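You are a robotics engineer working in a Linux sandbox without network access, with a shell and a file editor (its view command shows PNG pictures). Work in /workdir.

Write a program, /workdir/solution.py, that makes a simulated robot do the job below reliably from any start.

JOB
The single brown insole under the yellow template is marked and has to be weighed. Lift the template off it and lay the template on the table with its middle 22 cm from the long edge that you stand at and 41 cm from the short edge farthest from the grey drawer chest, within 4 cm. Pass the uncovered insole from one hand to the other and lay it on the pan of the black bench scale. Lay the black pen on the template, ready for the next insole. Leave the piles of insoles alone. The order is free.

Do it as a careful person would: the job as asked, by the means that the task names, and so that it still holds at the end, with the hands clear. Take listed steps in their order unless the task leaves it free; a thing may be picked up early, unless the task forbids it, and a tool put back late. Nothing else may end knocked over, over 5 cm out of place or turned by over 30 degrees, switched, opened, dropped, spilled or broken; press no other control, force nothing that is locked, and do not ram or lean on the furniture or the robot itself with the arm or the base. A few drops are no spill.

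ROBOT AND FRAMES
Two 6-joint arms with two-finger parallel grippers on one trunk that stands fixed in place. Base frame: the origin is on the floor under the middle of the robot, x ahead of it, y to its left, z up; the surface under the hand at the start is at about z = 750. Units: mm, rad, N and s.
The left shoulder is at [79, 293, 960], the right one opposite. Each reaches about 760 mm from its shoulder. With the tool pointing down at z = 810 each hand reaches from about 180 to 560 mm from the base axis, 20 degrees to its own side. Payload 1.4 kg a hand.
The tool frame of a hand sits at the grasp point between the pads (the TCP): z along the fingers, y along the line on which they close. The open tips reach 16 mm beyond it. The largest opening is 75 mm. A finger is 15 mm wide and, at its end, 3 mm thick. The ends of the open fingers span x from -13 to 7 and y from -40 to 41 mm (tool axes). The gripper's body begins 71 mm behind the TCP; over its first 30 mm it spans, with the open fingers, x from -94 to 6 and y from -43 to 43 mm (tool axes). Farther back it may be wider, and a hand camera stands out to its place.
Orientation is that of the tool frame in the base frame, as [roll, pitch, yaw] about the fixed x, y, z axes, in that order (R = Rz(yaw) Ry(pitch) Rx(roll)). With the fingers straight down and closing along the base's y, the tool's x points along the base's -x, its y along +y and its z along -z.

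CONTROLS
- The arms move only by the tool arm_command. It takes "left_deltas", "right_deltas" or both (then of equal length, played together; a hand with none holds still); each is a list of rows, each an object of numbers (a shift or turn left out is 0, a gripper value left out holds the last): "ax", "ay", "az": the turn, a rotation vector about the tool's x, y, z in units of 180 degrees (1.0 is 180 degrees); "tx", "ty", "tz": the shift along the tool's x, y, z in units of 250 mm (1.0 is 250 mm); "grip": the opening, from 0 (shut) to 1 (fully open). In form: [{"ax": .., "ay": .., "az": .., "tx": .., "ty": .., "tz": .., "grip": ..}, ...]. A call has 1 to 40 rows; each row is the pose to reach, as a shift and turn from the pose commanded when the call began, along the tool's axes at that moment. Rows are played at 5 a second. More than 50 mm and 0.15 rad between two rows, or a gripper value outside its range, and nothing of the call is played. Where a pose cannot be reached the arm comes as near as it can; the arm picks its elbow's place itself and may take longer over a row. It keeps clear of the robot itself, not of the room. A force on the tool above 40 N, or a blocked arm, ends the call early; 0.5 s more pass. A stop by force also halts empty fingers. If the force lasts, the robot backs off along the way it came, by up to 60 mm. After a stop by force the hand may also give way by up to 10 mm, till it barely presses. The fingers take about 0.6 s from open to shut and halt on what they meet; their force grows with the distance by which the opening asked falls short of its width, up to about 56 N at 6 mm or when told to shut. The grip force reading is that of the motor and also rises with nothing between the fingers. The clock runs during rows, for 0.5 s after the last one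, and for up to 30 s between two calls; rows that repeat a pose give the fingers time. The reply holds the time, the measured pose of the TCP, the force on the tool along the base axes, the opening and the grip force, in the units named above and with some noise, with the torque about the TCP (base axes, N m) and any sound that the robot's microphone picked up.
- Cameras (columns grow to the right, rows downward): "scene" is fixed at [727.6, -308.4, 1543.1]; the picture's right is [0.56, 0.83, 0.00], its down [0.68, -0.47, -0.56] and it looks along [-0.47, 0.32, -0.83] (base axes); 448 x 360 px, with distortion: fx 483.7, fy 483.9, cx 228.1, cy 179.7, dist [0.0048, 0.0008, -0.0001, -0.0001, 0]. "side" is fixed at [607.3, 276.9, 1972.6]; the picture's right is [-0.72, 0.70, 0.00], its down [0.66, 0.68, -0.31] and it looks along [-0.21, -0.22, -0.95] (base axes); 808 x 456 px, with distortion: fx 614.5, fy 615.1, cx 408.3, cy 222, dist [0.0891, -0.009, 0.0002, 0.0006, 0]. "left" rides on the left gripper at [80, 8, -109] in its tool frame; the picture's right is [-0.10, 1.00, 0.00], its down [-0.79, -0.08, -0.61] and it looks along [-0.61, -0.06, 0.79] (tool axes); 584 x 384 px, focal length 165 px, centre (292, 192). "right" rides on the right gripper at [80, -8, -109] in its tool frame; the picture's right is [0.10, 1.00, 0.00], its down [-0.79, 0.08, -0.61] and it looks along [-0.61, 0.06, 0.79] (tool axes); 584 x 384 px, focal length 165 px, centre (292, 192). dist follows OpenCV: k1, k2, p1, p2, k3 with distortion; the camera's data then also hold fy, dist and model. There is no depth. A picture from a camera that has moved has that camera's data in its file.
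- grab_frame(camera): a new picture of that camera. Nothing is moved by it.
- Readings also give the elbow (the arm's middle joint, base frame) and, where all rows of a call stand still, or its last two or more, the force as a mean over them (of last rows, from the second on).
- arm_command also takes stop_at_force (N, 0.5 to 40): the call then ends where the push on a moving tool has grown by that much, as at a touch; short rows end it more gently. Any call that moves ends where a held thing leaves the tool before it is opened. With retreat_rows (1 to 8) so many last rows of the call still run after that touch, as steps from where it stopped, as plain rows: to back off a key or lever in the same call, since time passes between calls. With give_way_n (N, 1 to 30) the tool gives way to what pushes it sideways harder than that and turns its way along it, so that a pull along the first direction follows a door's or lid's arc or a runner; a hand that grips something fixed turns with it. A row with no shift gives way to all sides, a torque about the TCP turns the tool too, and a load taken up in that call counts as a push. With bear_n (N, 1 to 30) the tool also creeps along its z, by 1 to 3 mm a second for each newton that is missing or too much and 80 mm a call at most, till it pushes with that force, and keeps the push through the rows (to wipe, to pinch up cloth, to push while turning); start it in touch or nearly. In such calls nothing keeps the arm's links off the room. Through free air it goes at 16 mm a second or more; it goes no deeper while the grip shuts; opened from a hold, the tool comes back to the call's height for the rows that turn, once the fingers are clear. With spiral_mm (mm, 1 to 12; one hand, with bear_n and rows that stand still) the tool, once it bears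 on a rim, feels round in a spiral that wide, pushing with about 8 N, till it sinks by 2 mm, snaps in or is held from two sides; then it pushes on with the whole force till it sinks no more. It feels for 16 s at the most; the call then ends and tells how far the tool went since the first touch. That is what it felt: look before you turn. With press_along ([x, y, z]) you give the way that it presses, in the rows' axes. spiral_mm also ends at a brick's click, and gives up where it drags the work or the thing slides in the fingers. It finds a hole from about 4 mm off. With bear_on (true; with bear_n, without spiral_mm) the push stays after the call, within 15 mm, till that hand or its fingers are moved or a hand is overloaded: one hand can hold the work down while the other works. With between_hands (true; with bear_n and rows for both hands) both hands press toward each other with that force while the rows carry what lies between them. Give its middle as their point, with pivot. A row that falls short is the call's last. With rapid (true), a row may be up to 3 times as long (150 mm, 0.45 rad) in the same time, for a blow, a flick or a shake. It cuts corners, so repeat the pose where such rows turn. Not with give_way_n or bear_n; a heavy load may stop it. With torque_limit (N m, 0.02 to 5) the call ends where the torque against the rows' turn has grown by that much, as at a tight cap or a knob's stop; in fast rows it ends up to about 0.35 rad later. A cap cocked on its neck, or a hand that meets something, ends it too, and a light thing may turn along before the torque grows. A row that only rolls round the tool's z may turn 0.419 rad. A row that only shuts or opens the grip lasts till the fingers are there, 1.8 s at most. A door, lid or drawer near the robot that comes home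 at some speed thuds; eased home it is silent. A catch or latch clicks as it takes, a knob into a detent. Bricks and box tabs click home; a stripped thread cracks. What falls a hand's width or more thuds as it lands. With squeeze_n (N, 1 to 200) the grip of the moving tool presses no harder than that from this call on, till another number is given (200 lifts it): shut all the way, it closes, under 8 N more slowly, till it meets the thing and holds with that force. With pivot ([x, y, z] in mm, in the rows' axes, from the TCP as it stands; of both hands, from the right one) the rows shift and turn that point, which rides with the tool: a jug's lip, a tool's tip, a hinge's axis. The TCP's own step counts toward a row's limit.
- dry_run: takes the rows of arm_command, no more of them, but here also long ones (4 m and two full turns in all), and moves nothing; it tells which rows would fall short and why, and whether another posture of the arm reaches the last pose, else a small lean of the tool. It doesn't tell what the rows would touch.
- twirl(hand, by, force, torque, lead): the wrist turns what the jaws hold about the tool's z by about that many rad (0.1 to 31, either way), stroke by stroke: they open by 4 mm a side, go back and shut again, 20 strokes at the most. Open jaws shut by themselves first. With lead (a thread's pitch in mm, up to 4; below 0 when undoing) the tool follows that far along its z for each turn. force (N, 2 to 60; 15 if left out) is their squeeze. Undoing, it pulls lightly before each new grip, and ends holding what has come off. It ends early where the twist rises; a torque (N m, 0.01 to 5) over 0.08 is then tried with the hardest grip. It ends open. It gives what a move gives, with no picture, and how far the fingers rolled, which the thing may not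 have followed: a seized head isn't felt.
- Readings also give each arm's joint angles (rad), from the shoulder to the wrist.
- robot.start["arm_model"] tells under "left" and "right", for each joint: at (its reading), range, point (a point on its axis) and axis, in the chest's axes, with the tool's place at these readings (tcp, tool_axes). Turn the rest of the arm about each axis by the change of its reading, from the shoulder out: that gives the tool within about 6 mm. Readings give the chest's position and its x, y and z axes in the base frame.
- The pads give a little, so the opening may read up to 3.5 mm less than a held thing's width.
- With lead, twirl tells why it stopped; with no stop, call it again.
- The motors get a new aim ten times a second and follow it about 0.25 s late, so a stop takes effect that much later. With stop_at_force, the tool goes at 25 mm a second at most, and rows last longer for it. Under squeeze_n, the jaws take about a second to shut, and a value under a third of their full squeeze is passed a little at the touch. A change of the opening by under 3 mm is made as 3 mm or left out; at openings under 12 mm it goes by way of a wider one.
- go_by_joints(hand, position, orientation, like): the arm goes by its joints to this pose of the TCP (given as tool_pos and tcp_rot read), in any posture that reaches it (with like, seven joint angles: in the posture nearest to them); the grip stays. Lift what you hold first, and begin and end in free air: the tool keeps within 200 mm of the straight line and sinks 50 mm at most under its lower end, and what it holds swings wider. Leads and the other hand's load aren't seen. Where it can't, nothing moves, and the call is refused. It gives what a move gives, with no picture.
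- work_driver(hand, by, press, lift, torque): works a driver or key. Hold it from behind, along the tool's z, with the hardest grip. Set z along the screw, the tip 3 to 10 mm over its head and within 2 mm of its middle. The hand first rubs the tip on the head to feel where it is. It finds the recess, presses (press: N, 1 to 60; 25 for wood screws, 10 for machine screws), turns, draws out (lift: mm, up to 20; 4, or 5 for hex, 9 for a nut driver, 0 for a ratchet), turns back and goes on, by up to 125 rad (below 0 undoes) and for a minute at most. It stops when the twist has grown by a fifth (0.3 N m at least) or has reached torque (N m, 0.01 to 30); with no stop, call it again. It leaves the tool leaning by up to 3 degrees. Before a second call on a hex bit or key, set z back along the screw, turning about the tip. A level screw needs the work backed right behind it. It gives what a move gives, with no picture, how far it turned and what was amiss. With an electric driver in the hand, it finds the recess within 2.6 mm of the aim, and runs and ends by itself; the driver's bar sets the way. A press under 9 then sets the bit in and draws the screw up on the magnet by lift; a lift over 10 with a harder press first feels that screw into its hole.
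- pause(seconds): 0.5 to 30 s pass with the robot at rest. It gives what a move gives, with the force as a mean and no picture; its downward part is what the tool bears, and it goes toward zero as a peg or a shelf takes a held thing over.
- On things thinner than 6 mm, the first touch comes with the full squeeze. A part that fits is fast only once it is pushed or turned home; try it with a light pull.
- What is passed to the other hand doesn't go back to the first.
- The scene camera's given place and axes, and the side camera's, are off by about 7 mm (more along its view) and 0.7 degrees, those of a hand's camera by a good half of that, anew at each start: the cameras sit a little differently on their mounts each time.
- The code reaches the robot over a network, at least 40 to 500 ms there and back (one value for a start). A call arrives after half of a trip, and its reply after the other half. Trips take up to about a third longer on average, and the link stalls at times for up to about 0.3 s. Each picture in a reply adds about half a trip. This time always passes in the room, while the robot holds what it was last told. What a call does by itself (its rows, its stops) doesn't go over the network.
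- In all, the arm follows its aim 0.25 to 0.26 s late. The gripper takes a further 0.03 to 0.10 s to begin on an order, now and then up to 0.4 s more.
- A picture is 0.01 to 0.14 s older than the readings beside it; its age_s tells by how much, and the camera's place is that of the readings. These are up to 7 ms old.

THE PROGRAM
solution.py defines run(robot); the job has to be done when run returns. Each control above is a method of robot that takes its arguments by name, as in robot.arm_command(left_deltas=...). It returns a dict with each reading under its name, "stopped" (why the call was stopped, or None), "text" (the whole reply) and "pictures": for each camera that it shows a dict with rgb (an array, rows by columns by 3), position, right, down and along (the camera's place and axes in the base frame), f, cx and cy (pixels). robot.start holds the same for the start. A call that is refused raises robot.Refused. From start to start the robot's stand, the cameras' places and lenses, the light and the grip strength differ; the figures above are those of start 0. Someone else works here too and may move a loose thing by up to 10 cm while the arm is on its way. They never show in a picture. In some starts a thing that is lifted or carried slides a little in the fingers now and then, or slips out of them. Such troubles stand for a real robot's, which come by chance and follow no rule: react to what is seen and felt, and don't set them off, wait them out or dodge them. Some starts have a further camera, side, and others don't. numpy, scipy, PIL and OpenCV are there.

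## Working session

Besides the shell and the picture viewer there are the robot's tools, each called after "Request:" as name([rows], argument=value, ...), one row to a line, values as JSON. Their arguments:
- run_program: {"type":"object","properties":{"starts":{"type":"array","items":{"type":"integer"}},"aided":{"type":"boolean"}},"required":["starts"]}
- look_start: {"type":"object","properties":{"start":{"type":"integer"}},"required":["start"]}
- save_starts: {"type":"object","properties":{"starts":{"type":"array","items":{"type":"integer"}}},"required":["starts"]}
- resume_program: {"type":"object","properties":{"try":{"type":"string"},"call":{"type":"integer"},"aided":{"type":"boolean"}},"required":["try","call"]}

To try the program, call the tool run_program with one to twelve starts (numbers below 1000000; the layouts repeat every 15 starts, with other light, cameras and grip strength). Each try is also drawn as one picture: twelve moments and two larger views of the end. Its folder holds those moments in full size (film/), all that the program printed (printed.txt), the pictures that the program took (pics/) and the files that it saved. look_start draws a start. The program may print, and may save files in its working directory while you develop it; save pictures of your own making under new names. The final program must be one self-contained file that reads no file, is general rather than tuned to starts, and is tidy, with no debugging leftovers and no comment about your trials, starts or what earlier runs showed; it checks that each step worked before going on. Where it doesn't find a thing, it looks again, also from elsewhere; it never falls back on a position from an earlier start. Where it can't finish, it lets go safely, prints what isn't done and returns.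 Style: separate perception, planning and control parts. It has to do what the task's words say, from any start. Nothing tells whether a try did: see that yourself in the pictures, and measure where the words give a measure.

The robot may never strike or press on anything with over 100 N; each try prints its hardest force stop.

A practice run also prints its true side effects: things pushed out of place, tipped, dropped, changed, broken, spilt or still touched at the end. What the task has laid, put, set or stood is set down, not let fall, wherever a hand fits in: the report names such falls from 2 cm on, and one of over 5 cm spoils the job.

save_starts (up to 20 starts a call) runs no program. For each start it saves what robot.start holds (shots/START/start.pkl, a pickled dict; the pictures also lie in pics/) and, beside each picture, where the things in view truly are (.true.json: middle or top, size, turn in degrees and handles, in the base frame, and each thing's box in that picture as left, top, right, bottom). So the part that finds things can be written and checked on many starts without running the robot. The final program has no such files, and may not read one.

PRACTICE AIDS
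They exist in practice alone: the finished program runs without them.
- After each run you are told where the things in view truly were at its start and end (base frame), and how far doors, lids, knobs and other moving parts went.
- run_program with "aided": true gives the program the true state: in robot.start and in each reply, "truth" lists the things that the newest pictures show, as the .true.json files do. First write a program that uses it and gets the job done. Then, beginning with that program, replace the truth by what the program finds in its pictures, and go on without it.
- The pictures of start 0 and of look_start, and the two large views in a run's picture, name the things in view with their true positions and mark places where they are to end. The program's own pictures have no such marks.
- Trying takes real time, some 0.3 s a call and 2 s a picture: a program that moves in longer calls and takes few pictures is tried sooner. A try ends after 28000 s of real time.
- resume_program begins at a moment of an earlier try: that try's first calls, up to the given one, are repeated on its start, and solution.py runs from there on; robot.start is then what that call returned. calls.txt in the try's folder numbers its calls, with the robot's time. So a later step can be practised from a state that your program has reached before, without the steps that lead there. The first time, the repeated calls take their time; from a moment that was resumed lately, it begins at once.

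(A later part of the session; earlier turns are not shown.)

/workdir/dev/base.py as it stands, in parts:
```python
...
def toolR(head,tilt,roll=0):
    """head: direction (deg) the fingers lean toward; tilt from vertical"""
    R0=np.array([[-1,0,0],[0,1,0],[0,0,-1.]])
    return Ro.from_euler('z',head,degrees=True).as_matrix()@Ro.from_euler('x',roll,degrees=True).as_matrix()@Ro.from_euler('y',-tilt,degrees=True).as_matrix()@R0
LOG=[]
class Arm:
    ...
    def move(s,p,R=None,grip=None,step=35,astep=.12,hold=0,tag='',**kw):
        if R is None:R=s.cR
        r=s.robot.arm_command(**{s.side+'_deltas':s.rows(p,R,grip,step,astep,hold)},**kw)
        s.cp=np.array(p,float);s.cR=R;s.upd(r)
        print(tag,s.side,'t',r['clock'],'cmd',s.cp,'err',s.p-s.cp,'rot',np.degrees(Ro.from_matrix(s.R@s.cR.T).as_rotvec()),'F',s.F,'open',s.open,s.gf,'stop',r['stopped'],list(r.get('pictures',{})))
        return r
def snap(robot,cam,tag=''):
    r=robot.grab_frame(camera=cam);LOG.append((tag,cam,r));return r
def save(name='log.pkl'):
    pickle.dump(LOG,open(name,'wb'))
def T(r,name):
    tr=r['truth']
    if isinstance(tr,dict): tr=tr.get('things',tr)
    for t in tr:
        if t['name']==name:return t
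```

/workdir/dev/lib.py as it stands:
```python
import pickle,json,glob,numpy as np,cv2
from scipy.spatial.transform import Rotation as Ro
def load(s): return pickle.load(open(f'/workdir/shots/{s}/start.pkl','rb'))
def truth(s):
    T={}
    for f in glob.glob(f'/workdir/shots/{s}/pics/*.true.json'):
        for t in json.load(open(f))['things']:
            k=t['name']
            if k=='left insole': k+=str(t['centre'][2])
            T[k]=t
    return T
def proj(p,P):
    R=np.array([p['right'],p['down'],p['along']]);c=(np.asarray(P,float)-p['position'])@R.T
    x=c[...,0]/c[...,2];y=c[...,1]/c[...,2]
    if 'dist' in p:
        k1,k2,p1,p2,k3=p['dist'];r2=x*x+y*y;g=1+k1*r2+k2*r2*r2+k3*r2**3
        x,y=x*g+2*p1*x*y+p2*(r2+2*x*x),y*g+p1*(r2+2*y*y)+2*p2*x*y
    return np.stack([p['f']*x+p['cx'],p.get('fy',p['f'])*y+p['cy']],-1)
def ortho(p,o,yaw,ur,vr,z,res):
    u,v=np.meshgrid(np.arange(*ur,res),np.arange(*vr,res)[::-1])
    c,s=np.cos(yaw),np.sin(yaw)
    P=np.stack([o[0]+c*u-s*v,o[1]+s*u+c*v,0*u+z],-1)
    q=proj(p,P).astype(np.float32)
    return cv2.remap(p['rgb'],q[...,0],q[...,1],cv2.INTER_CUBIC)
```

```bash
cd /workdir; ls -R runs/002_start4 | head -60; cat runs/002_start4/calls.txt; head -c 1500 runs/002_start4/printed.txt; ls
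```

```text
runs/002_start4:
calls.txt
film
film.png
log.pkl
pics
printed.txt
solution.py

runs/002_start4/film:
00_0s.png
01_6s.png
02_6s.png
03_11s.png
04_11s.png
05_11s.png
06_11s.png
07_17s.png
08_17s.png
09_22s.png
10_22s.png
11_22s.png

runs/002_start4/pics:
000_left.json
000_left.png
000_right.json
000_right.png
000_scene.json
000_scene.png
000_side.json
000_side.png
002_left.json
002_left.png
005_left.json
005_left.png
007_left.json
007_left.png
009_left.json
009_left.png
011_scene.json
011_scene.png
012_side.json
012_side.png
014_left.json
014_left.png
017_left.json
017_left.png
019_left.json
019_left.png
1 3.2 s arm_command
2 3.6 s grab_frame
3 5.5 s arm_command
4 6.0 s grab_frame
5 8.0 s arm_command
6 8.4 s grab_frame
7 10.2 s arm_command
8 10.7 s grab_frame
9 11.3 s grab_frame
10 11.9 s grab_frame
11 14.1 s arm_command
12 14.5 s grab_frame
13 16.7 s arm_command
14 17.1 s grab_frame
15 19.2 s arm_command
16 19.7 s grab_frame
17 21.4 s arm_command
18 21.9 s dry_run
<class 'list'> [{'name': 'left marking template', 'centre': [572.0, 98.0, 759.0], 'size': [231.0, 108.0, 13.0], 'yaw': -45.0, 'tilt': 3, 'foot_top_z': [749.0, 769.0]}, {'name': 'table marking spot', 'top': [552.0, -85.0, 750.0], 'size': [480.0, 220.0], 'yaw': -135.0}, {'name': 'right insole', 'centre': [580.0, 99.
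['Refused', 'start']
 left t 3.2 cmd [526. 144. 909.] err [-1.6  2.9  1.9] rot [ 0.2 -0.4  0.3] F [-9.6  2.8 -2.4] open 75.1 0.1 stop None []
clock: 3.2
left_tool_pos: [524.4, 146.9, 910.9]
left_tcp_rot: [3.133, 0.351, 2.358]
left_force: [-9.6, 2.8, -2.4]
left_ft_torque: [-0.04, -0.08, 0.01]
left_opening: 75.1
left_grasp_force: 0.1
left_joint angles: [0.305, 0.744, 0.0, 1.075, 1.005, 1.419, -0.452]
left_elbow: [249.2, 240.1, 1153.9]
right_tool_pos: [368.9, -141.0, 930.1]
right_tcp_rot: [3.132, 0.004, -3.141]
right_force: [0.2, -0.4, 0.0]
right_ft_torque: [0.03, -0.02, 0.0]
right_opening: 75.1
right_grasp_force: 0.2
right_joint angles: [0.421, 0.449, 0.0, 1.471, 1.215, 1.562, 0.419]
right_elbow: [183.3, -245.1, 1197.8]
left joints allow a turn about the tool's z of: [1.571, -2.618]
chest position: [0.1, 0.2, 960.0]
chest axes: [[1.0, 0.0, 0.0], [0.0, 1.0, 0.0], [0.0, 0.0, 1.0]]
dict_keys(['stopped', 'text', 'clock', 'left_tool_pos', 'left_tcp_rot', 'left_force', 'left_ft_torque', 'left_opening', 'left_grasp_force', 'left_joint angles', 'left_elbow', 'right_tool_pos', 'right_tcp_rot', 'right_force', 'right_ft_torque', 'right_opening', 'right_grasp_force', 'right_jointdev
pics
runs
shots
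solution.py
start0
```

```bash
cd /workdir; cat > dev/tile.py <<'E'
import sys,cv2,numpy as np
# tile.py cols scale out files...
cols=int(sys.argv[1]);sc=float(sys.argv[2]);fs=sys.argv[3:]
ims=[cv2.imread(f) for f in fs];ims=[cv2.resize(i,None,fx=sc,fy=sc,interpolation=cv2.INTER_CUBIC if sc>1 else cv2.INTER_AREA) for i in ims]
H=max(i.shape[0] for i in ims);W=max(i.shape[1] for i in ims)
ims=[cv2.copyMakeBorder(i,0,H-i.shape[0],0,W-i.shape[1],0) for i in ims]
for i,f in zip(ims,fs): cv2.putText(i,f.split('/')[-1][:-4],(4,14),0,.45,(0,255,0))
while len(ims)%cols: ims.append(ims[0]*0)
cv2.imwrite('/workdir/dev/out/t.png',np.vstack([np.hstack(ims[i:i+cols]) for i in range(0,len(ims),cols)]))
E
cd runs/002_start4/pics; python3 /workdir/dev/tile.py 3 1 002_left.png 005_left.png 007_left.png 009_left.png 014_left.png 019_left.png 011_scene.png 012_side.png
```

```text
(no output)
```

View /workdir/dev/out/t.png

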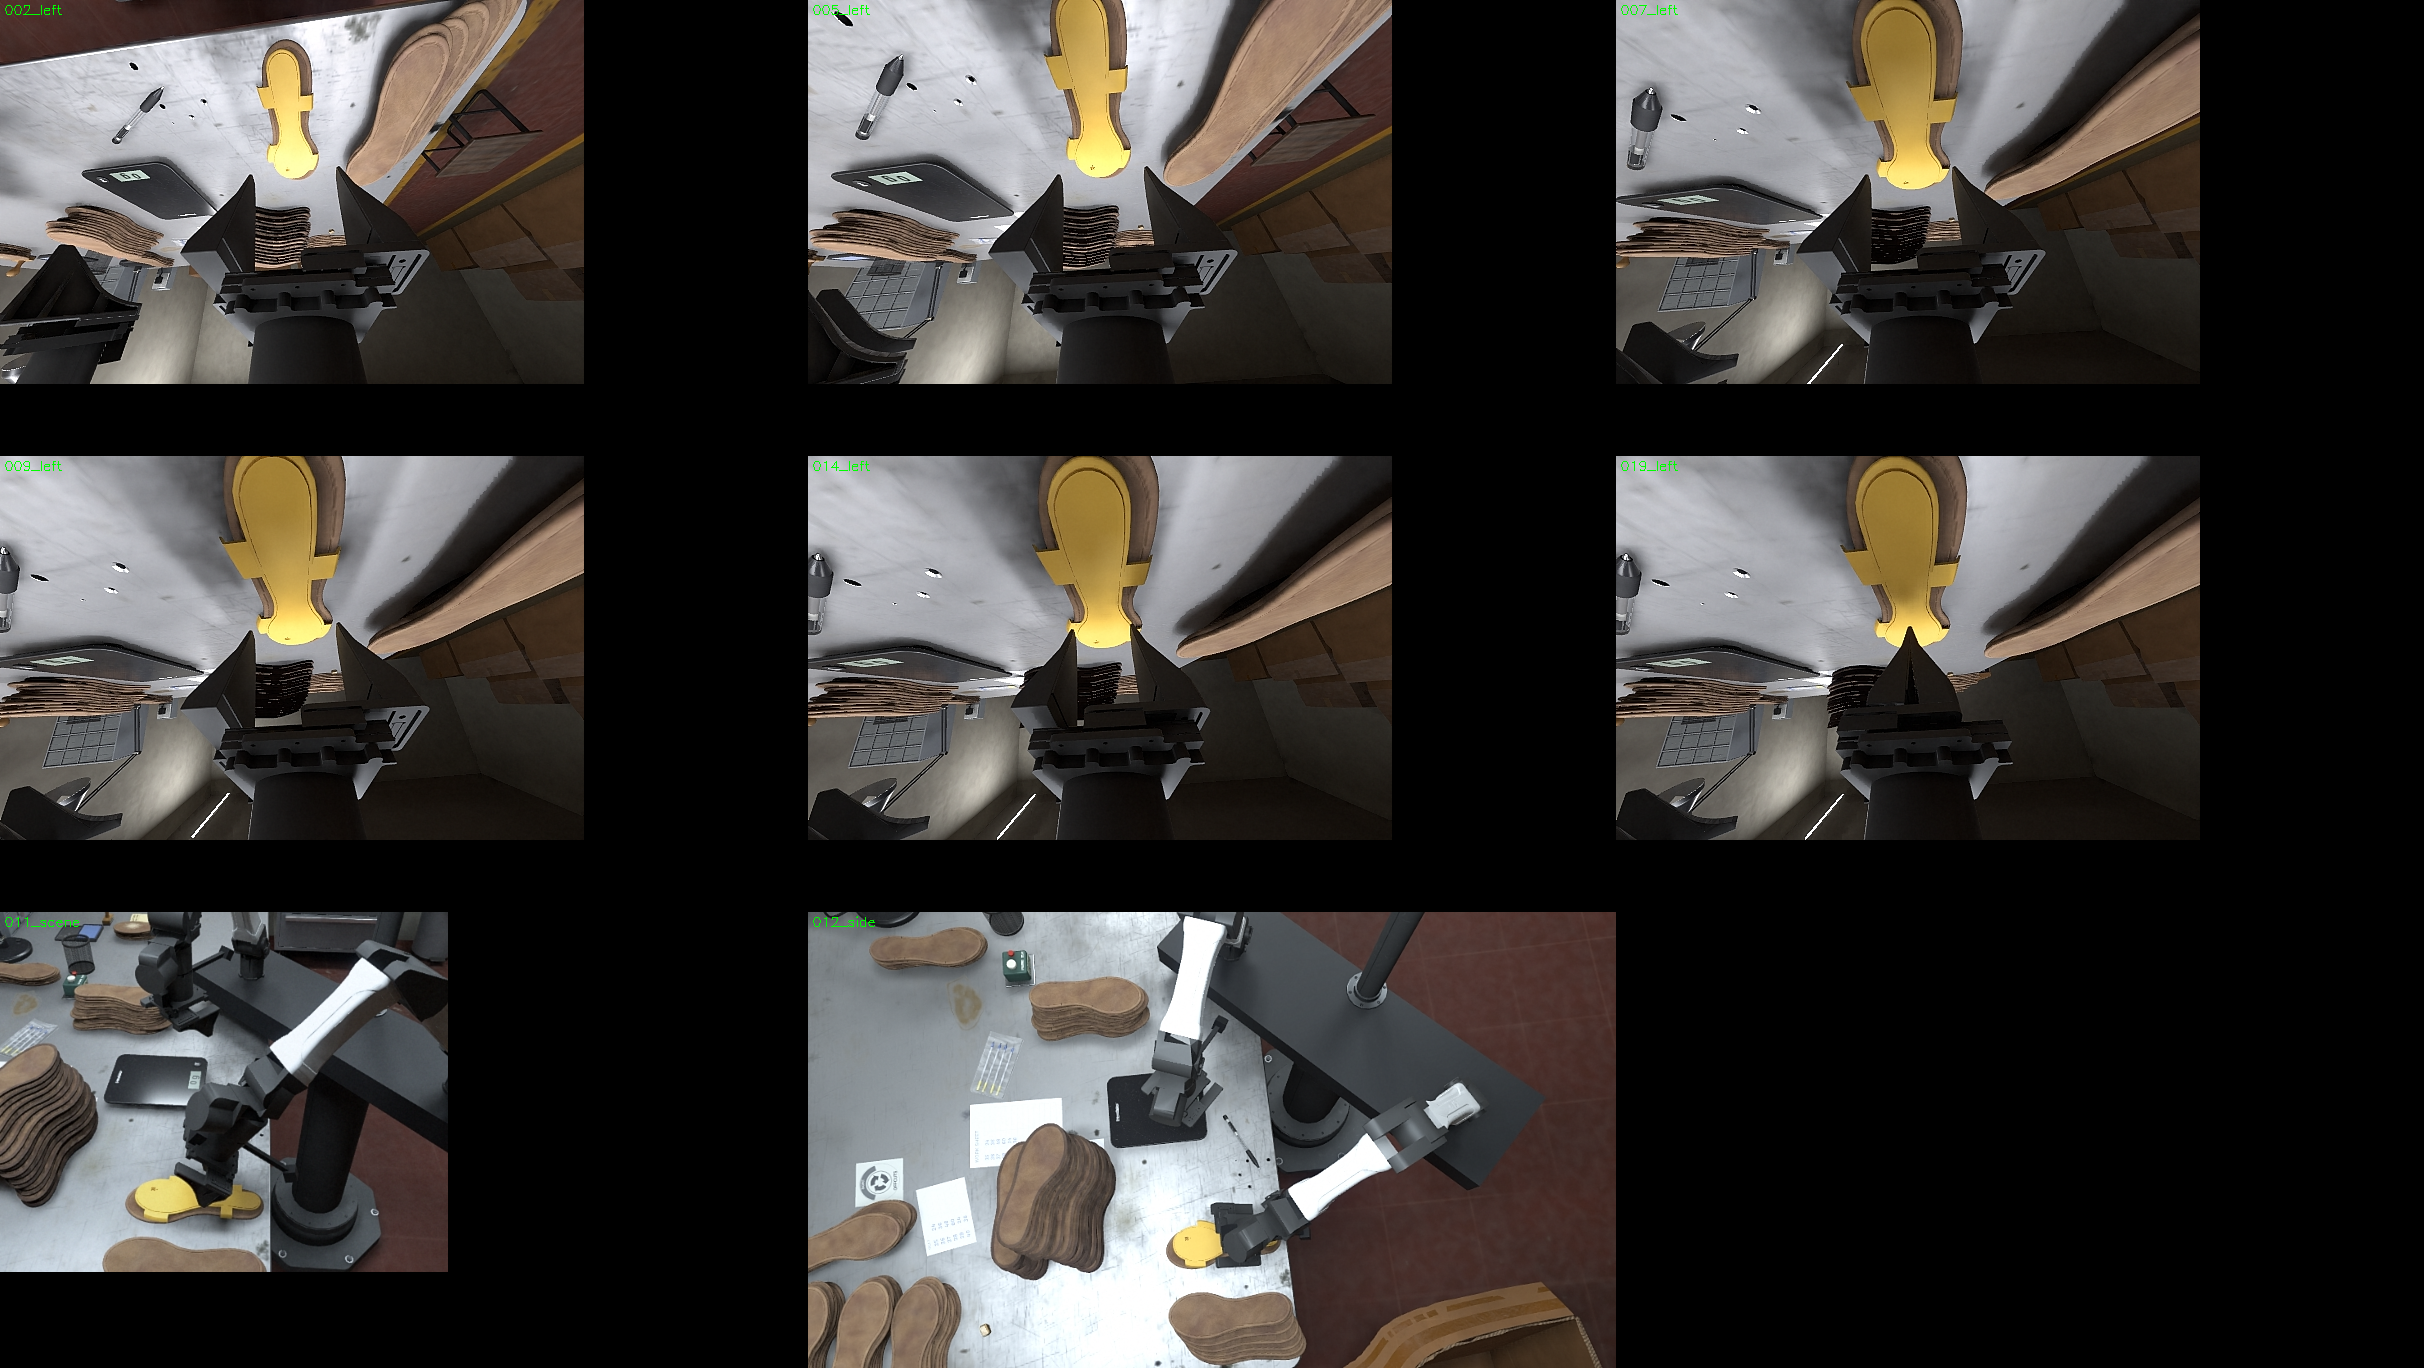

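```bash
cd /workdir; cat > dev/kin.py <<'E'
import numpy as np
from scipy.spatial.transform import Rotation as Ro
import cv2
def rot(v): return cv2.Rodrigues(np.asarray(v,float))[0]
def rotvec(R): return Ro.from_matrix(R).as_rotvec()
class Kin:
    def __init__(s,start,side):
        m=start['arm_model'][side];k=[i for i,r in enumerate(m['range']) if r[1]>r[0]];s.k=k
        C=np.array(start['chest axes']).T;c=np.array(start['chest position'])
        s.q0=np.array(m['at'])[k];s.lim=np.array(m['range'])[k]
        s.pt=np.array(m['point'])[k]@C.T+c;s.ax=np.array(m['axis'])[k]@C.T
        s.ax/=np.linalg.norm(s.ax,axis=1)[:,None]
        s.p0=C@m['tcp']+c;s.R0=Ro.from_matrix(C@np.array(m['tool_axes']).T).as_matrix()
    def fk(s,q):
        R=np.eye(3);t=np.zeros(3);P=[];A=[]
        for a,p,d in zip(s.ax,s.pt,q-s.q0):
            P.append(R@p+t);A.append(R@a)
            r=rot(a*d);t=t+R@(p-r@p);R=R@r
        p=R@s.p0+t;A=np.array(A);P=np.array(P)
        return p,R@s.R0,np.vstack([np.cross(A,p-P).T,A.T]),P
    def ik(s,p,R,q=None):
        q=(s.q0 if q is None else q).copy();W=np.array([1,1,1,200,200,200.])
        for i in range(60):
            pp,RR,J,_=s.fk(q);e=np.r_[p-pp,rotvec(R@RR.T)]*W
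            if np.linalg.norm(e)<.05:break
            J=J*W[:,None];d=np.linalg.solve(J.T@J+30*np.eye(6),J.T@e)
            q=np.clip(q+d*min(1,.4/np.abs(d).max()),s.lim[:,0],s.lim[:,1])
        return q,np.linalg.norm(e)
E
cat > dev/k1.py <<'E'
from lib import *;from kin import *;from base import toolR
np.set_printoptions(precision=2)
for s in range(6):
    d=load(s);T=truth(s);L=Kin(d,'left');R=Kin(d,'right')
    c=np.array(T['left marking template']['centre']);ax=np.array([1,-1,0])/2**.5
    def rng(K,p,h):
        o=[]
        for t in range(-20,61,5):
            q,e=K.ik(p,toolR(h,t))
            m=np.minimum(q-K.lim[:,0],K.lim[:,1]-q)
            if e<1 and m.min()>.05 and q[2]>.35:o.append(t)
        return (o[0],o[-1]) if o else None
    g=c+[-34,-155,0];pen=np.array(T['pen']['centre']);pan=np.array(T['bench scale pan']['top'])
    up=np.array([0,0,12.])
    print(s,'tpl',rng(L,c-25*ax+up,-45),'goal',rng(L,g-25*ax+up,-45),rng(R,g-25*ax+up,-45),'heel',rng(L,c-80*ax+up,-45),'pen',rng(L,pen+up,-108),rng(L,pen+up,72),rng(R,pen+up,72),'penplace',rng(L,g+up,-45),rng(L,g+20*ax+up,-45),rng(R,g+up,-45),rng(R,g+up,45),'pan',rng(R,pan+up,45),rng(R,pan+up,-45))
E
cd dev; python3 k1.py
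```

```text
0 tpl (-5, 60) goal (10, 60) (-20, 60) heel (-15, 60) pen (-20, 60) (-20, -10) (-20, 60) penplace (15, 60) (20, 60) (-20, 60) (0, 60) pan (-20, 60) (-20, 60)
1 tpl (15, 60) goal (15, 60) None heel (0, 60) pen (-20, 60) (-20, 35) (10, 60) penplace (20, 60) (25, 60) None (35, 60) pan (-5, 60) (-20, 60)
2 tpl (25, 60) goal (35, 60) (20, 60) heel (10, 60) pen (-5, 60) (-20, 5) (-15, 60) penplace (40, 60) (45, 60) (25, 60) (20, 60) pan (-15, 60) (-20, 60)
3 tpl (0, 60) goal (10, 60) (0, 60) heel (-15, 60) pen (-20, 60) (-20, 10) (-15, 60) penplace (15, 60) (20, 60) (5, 60) (10, 60) pan (-20, 60) (-20, 60)
4 tpl (10, 60) goal (20, 60) (10, 60) heel (0, 60) pen (-20, 60) (-20, 5) (-15, 60) penplace (30, 60) (35, 60) (15, 60) (15, 60) pan (-20, 60) (-20, 60)
5 tpl (5, 60) goal (15, 60) None heel (-10, 60) pen (-20, 60) (-20, 20) (0, 60) penplace (20, 60) (25, 60) None (20, 60) pan (-15, 60) (-20, 60)
```

```bash
cd /workdir; cat > dev/e2.py <<'E'
def run(robot):
    LOG.append(('start','all',robot.start))
    t=T(robot.start,'left marking template');c=np.array(t['centre']);yaw=t['yaw']
    ax=np.array([np.cos(np.radians(yaw)),np.sin(np.radians(yaw)),0])
    L=Arm(robot,'left');K=Kin(robot.start,'left');Rr=Arm(robot,'right')
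    Rr.move([300,-350,1000])
    L.move([420,150,930])
    # camera looks at point
    for head,tilt,along,back,h in [(-45,0,0,-40,60),(-45,-10,-40,-40,50),(-45,10,60,0,50),(-45,20,0,-30,90),(-45,35,-25,0,100),(-45,35,-25,0,60),(-45,35,-25,0,35),
        (-10,20,0,-10,70),(10,25,0,-20,70),(45,20,-50,-20,70),(45,20,40,-20,70),(45,35,0,0,70),(45,35,-50,20,50),(45,35,40,20,50),(-45,20,0,0,120),(-80,20,0,-10,70),(-110,20,0,-20,80),(-110,25,-40,-20,70),(-45,20,0,0,140)]:
        d=np.array([np.cos(np.radians(head)),np.sin(np.radians(head)),0])
        p=c+along*ax-back*d+[0,0,h];R=toolR(head,tilt)
        q,e=K.ik(p,R,L.q[K.k])
        if e>1: print('skip',head,tilt,e);continue
        r=L.move(p,R,hold=1);f=snap(robot,'left',f'{head}_{tilt}_{h}');f['reading']=r
    save()
E
cat dev/base.py dev/kin.py dev/e2.py > solution.py
```

```text
(no output)
```

Request:
run_program(starts=[0], aided=true)

```text
start 0: the program ran to its end; ended at 33 s after 34 calls; force stops 0; side effects: none; picture: runs/003_start0/film.png
truly, at the start (base frame, mm): left marking template middle [501.0, 98.0, 759.0], turned -45.0 degrees; table marking spot top [481.0, -85.0, 750.0], turned -135.0 degrees; right insole middle [510.0, 99.0, 756.0], turned -45.0 degrees; bench scale pan top [380.0, -225.0, 768.0], turned -135.0 degrees; pen middle [305.0, -11.0, 755.0], turned -108.0 degrees; bench scale tare button middle [268.0, -190.0, 769.0], slid to -0.0 (shut 0.0, open 2.0); left insole middle [611.0, 197.0, 791.0], turned -45.0 degrees; left insole middle [608.0, 202.0, 785.0], turned -45.0 degrees; bench scale middle [368.0, -212.0, 759.0], turned -135.0 degrees; left insole middle [619.0, 214.0, 780.0], turned -47.0 degrees; left insole middle [624.0, 230.0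, 774.0], turned -49.0 degrees; left insole middle [629.0, 243.0, 767.0], turned -51.0 degrees; left insole middle [633.0, 253.0, 761.0], turned -51.0 degrees; left insole middle [636.0, 262.0, 755.0], turned -52.0 degrees; paper slip middle [541.0, -272.0, 751.0], its own corners [[532.0, -228.0, 750.0], [497.0, -264.0, 750.0], [549.0, -316.0, 750.0], [585.0, -281.0, 750.0]], 100% lying open; marked left insole middle [273.0, -479.0, 805.0], turned 136.0 degrees
truly, at the end (base frame, mm): left marking template middle [501.0, 98.0, 759.0], turned -45.0 degrees; table marking spot top [481.0, -85.0, 750.0], turned -135.0 degrees; right insole middle [510.0, 99.0, 756.0], turned -45.0 degrees; bench scale pan top [380.0, -225.0, 768.0], turned -135.0 degrees; pen middle [305.0, -11.0, 755.0], turned -108.0 degrees; left insole middle [611.0, 197.0, 791.0], turned -45.0 degrees; left insole middle [608.0, 202.0, 785.0], turned -45.0 degrees; left insole middle [619.0, 214.0, 780.0], turned -47.0 degrees; left insole middle [624.0, 230.0, 774.0], turned -49.0 degrees; marked left insole middle [275.0, -495.0, 824.0], turned 131.0 degrees; marked left insole middle [273.0, -489.0, 818.0], turned 132.0 degrees; left insole middle [629.0, 243.0, 767.0], turned -51.0 degrees; marked left insole middle [273.0, -479.0, 805.0], turned 136.0 degrees; marked left insole middle [279.0, -492.0, 812.0], turned 132.0 degrees; marked left insole middle [285.0, -487.0, 799.0], turned 135.0 degrees; left insole middle [633.0, 253.0, 761.0], turned -51.0 degrees
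truly, parts that move: bench scale tare button slides from 0 (shut) to 2 (open) mm: -0 at the start, -0 to -0 on the way, -0 at the end
 right t 2.2 cmd [ 300. -350. 1000.] err [-4.4 -0.4 -0.3] rot [-0.4  0.5 -0.1] F [-6.   2.2 -4.1] open 75.0 0.1 stop None []
 left t 3.2 cmd [420. 150. 930.] err [-1.5 -0.3  2.3] rot [-0.1 -0.5  0.2] F [-9.7  2.7 -3. ] open 75.0 0.2 stop None []
skip -45 0 27.032796767855878
skip -45 -10 46.17961861700554
skip -45 10 15.228412291942362
 left t 5.6 cmd [522.2  76.8 849. ] err [-0.5  3.1  3.4] rot [0.3 0.1 0.7] F [-6.3  4.1  0. ] open 75.0 0.1 stop None []
 left t 7.1 cmd [483.3 115.7 859. ] err [ 0.1 -0.1 -4.6] rot [0.6 0.7 0.4] F [ 4.9 -2.4 -0.4] open 75.0 0.0 stop None []
 left t 8.4 cmd [483.3 115.7 819. ] err [ 2.8 -0.8  5.7] rot [ 0.1 -0.5  0.4] F [ 0.  -0.1  1.6] open 75.0 0.0 stop None []
 left t 9.5 cmd [483.3 115.7 794. ] err [ 2.5 -0.6  5.1] rot [ 0.1 -0.5  0.4] F [ 0.6 -1.7  1. ] open 75.0 0.0 stop None []
 left t 11.6 cmd [510.8  96.3 829. ] err [0.7 0.9 3.5] rot [-0.4 -0.3 -0.2] F [-0.3  0.5  1.4] open 75.0 0.0 stop None []
 left t 13.1 cmd [520.7 101.5 829. ] err [-0.2  0.7 -3.5] rot [ 0.   0.3 -0.5] F [ 4.1 -0.8  0.8] open 75.0 0.0 stop None []
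 left t 15.2 cmd [479.8 147.5 829. ] err [-2.2 -1.4 -5.8] rot [ 0.1  0.8 -0.3] F [ 1.2 -0.6 -1.6] open 75.0 0.0 stop None []
 left t 16.7 cmd [543.4  83.9 829. ] err [-1.6  0.   0.5] rot [-0.2  0.6 -0.1] F [-10.8   6.4  -2.5] open 75.0 0.1 stop None []
 left t 18.2 cmd [501.  98. 829.] err [-1.5  0.8 -6.8] rot [ 0.3  1.1 -0.2] F [ 5.1 -2.7 -0.9] open 75.0 0.0 stop None []
 left t 19.5 cmd [451.5 119.2 809. ] err [-1.2  0.4 -5.2] rot [ 0.1  1.1 -0.3] F [ 6.6 -3.6 -2.8] open 75.0 0.0 stop None []
 left t 21.0 cmd [515.1  55.6 809. ] err [-0.  -0.4  4.4] rot [-0.6 -0.  -0.3] F [-6.2  5.8  0.4] open 75.0 0.1 stop None []
 left t 24.7 cmd [501.  98. 879.] err [ 0.  -1.3  2. ] rot [ 0.3 -0.5  0.2] F [-4.1  1.1 -0.9] open 75.0 0.1 stop None []
 left t 26.8 cmd [502.7  88.2 829. ] err [1.2 0.  4.9] rot [-0.  -1.   0.4] F [-2.7  0.4  0.6] open 75.0 0.1 stop None []
 left t 28.7 cmd [494.2  79.2 839. ] err [1.9 2.8 2.4] rot [ 0.1 -0.6  0.7] F [-4.5  2.2 -0.4] open 75.0 0.1 stop None []
 left t 30.0 cmd [465.9 107.5 829. ] err [-0.7  1.3 -5. ] rot [0.7 0.6 0.4] F [ 5.7 -3.2 -0.6] open 75.0 0.1 stop None []
 left t 32.9 cmd [501.  98. 899.] err [ 0.4 -0.7  2.8] rot [-0.3 -0.3 -0.1] F [ 3.2 -1.4  1.3] open 75.0 0.1 stop None []
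```

```bash
cd /workdir/dev; cat > v1.py <<'E'
from lib import *
import sys
L=pickle.load(open('../runs/003_start0/log.pkl','rb'))
ims=[]
for i in (1,5,7,8,10,11,12,14):
    tag,cam,r=L[i];im=r['pictures']['left']['rgb'][:,:,::-1]
    c=cv2.resize(im[0:230,100:500],None,fx=2,fy=2,interpolation=cv2.INTER_CUBIC);cv2.putText(c,f'{i} {tag}',(4,14),0,.5,(0,255,0));ims.append(c)
cv2.imwrite('out/t.png',np.vstack([np.hstack(ims[i:i+2]) for i in range(0,8,2)]))
E
python3 v1.py
```

```text
(no output)
```

View /workdir/dev/out/t.png

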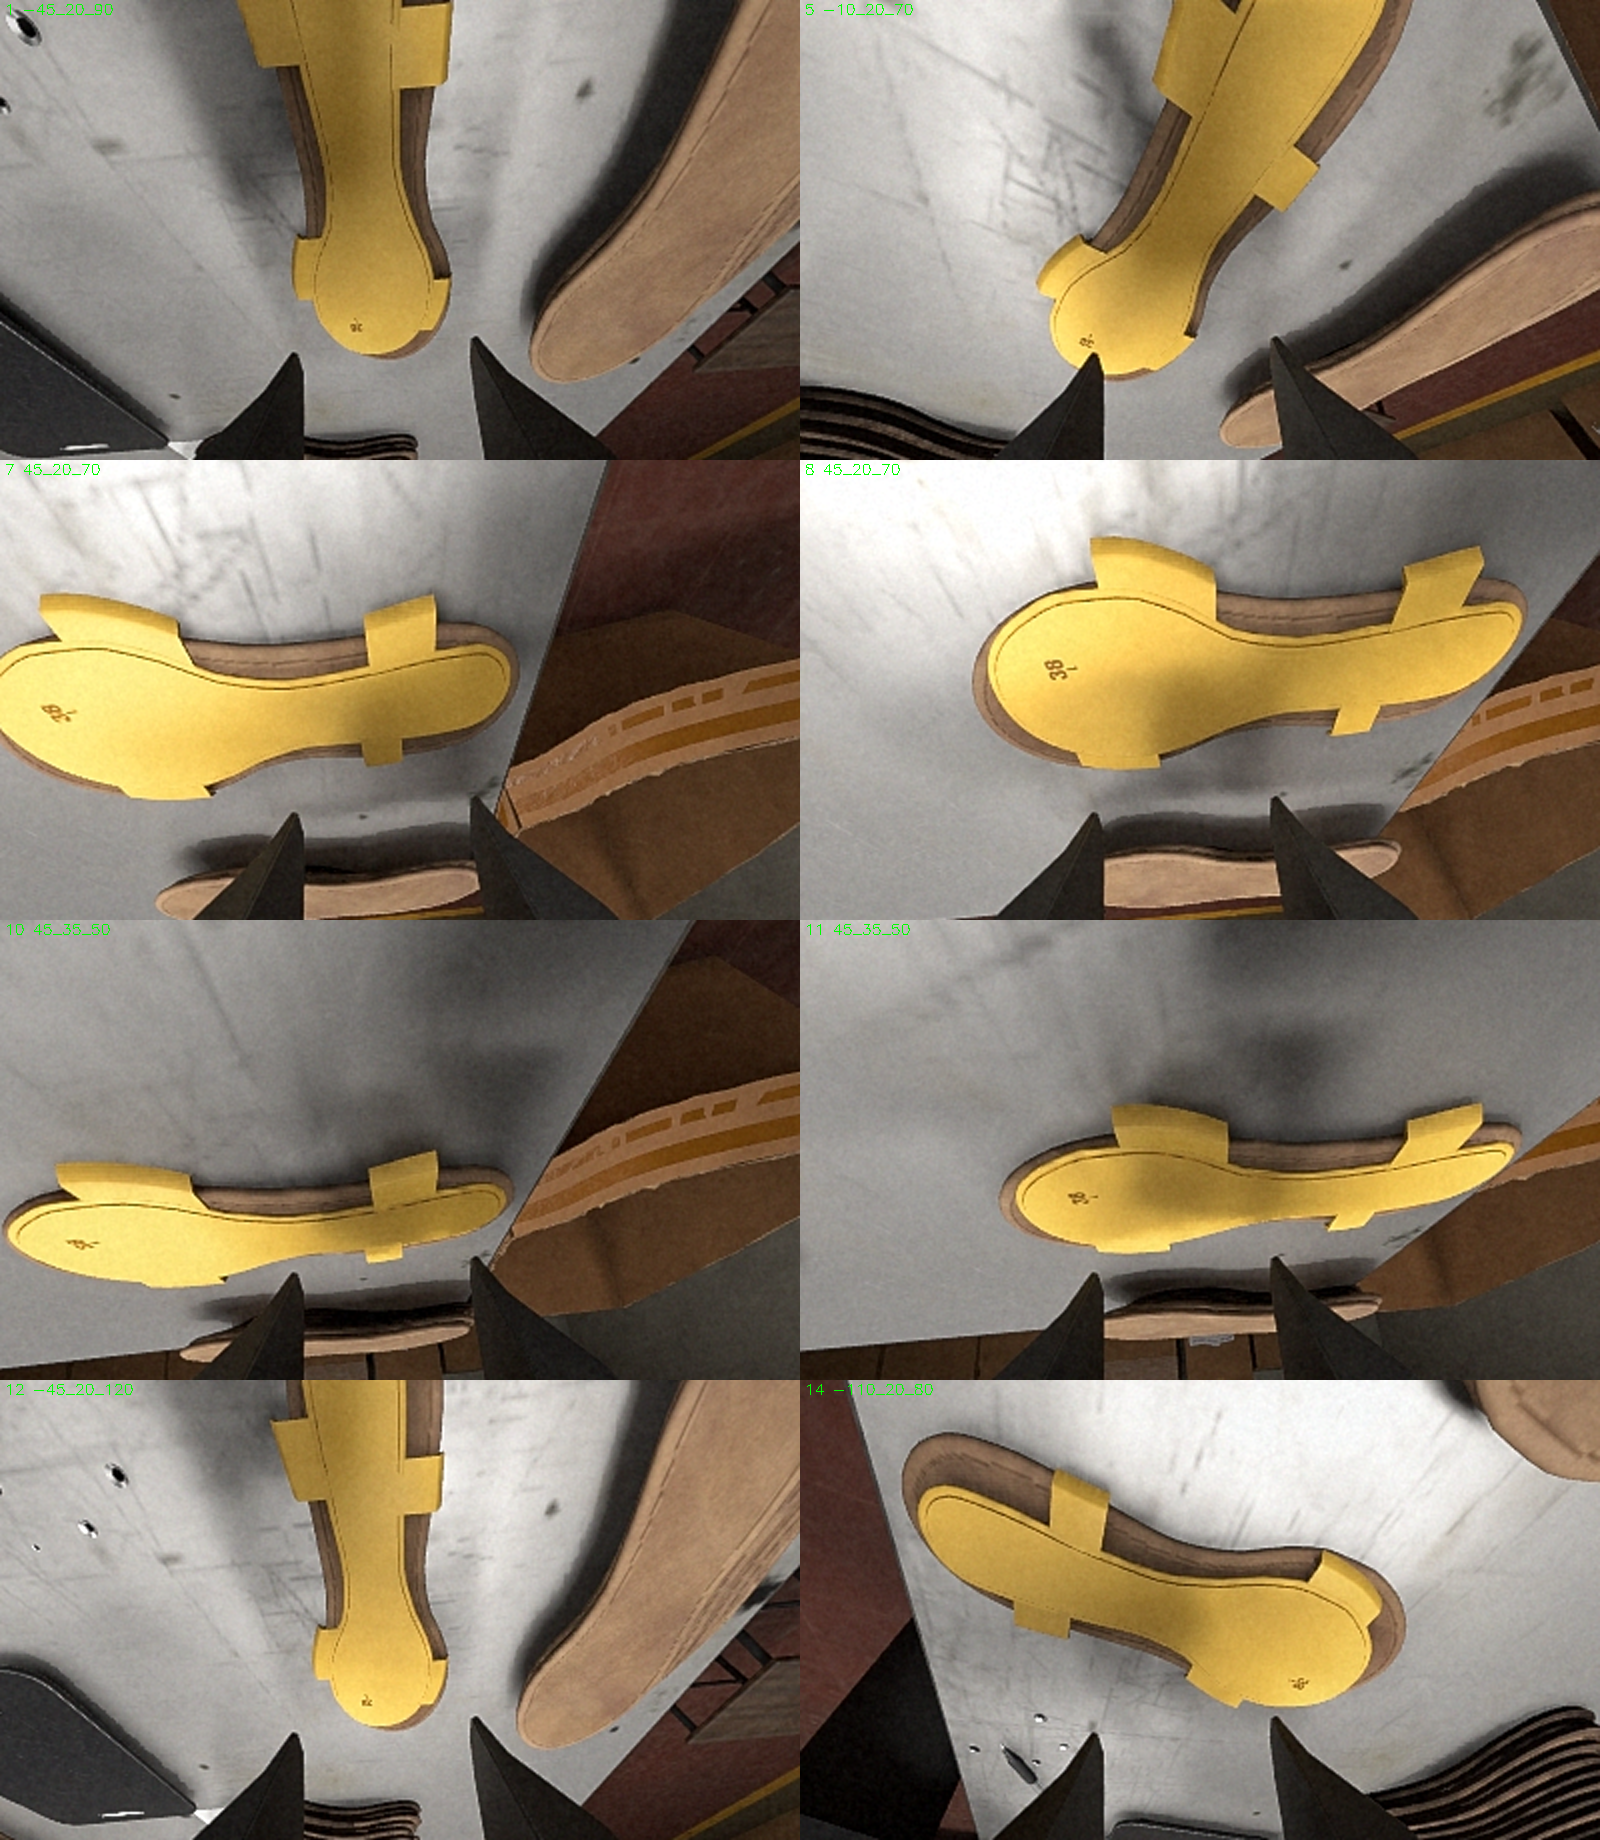

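```bash
cd /workdir/dev; cat > o2.py <<'E'
from lib import *
acc=[];ref=None;res=.25
def Y(im):
    im=im.astype(np.float32);return np.clip(((im[...,1]-im[...,2])-.75*(im[...,0]-im[...,1]))/im.sum(-1).clip(60),0,.15)
for s in (13,1,2,3,5,8,10,11,12,14,16,17,18):
    d=load(s);T=truth(s);o=T['left marking template']['centre']
    im=ortho(d['pictures']['side'],o,np.radians(-45),(-150,150),(-75,75),764,res)
    y=Y(im)
    if ref is None: ref=y
    W=np.eye(2,3,dtype=np.float32)
    b=lambda a,k:cv2.GaussianBlur(a,(0,0),k)
    for k in (30,10,3): cc,W=cv2.findTransformECC(b(ref,k),b(y,k),W,cv2.MOTION_EUCLIDEAN)
    print(s,round(cc,3),W[:,2]*res)
    if cc>.97: acc.append(cv2.warpAffine(im,W,im.shape[1::-1],flags=cv2.INTER_LINEAR|cv2.WARP_INVERSE_MAP))
m=np.mean(acc,0).astype(np.uint8)
ys,xs=np.nonzero(Y(m)>.075);cx=(xs.min()+xs.max())/2;cy=(ys.min()+ys.max())/2
print((xs.max()-xs.min())*res,(ys.max()-ys.min())*res)
m=cv2.warpAffine(m,np.float32([[1,0,600-cx],[0,1,300-cy]]),(1200,600));np.save('out/tplavg.npy',m)
im=cv2.resize(m[:,:,::-1],None,fx=1.5,fy=1.5)
for k in range(-140,150,10):
    x=int(900+k*6);cv2.line(im,(x,0),(x,900),(0,120,0),1);cv2.putText(im,str(k),(x+2,12),0,.4,(0,0,255))
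for k in range(-70,80,10):
    y=int(450-k*6);cv2.line(im,(0,y),(1800,y),(0,120,0),1);cv2.putText(im,str(k),(2,y-2),0,.4,(0,0,255))
cv2.imwrite('out/t.png',im)
E
python3 o2.py
```

```text
13 1.0 [-9.3547765e-09  7.4294642e-09]
1 0.993 [-1.8381801  0.8973739]
2 0.993 [ 5.5563283 -4.0963125]
3 0.996 [-4.4908657 -2.8155382]
5 0.992 [-2.1366744 -5.565324 ]
8 0.99 [-12.38043   -2.065216]
10 0.99 [-0.11282105 -1.595838  ]
11 0.993 [2.1806443 7.992521 ]
12 0.993 [-7.3605046  6.129914 ]
14 0.993 [-13.1321    -4.440372]
16 0.995 [-5.342058 -2.370007]
17 0.993 [-10.121806  -2.407333]
18 0.828 [-7.448787  -4.3238034]
231.25 100.25
```

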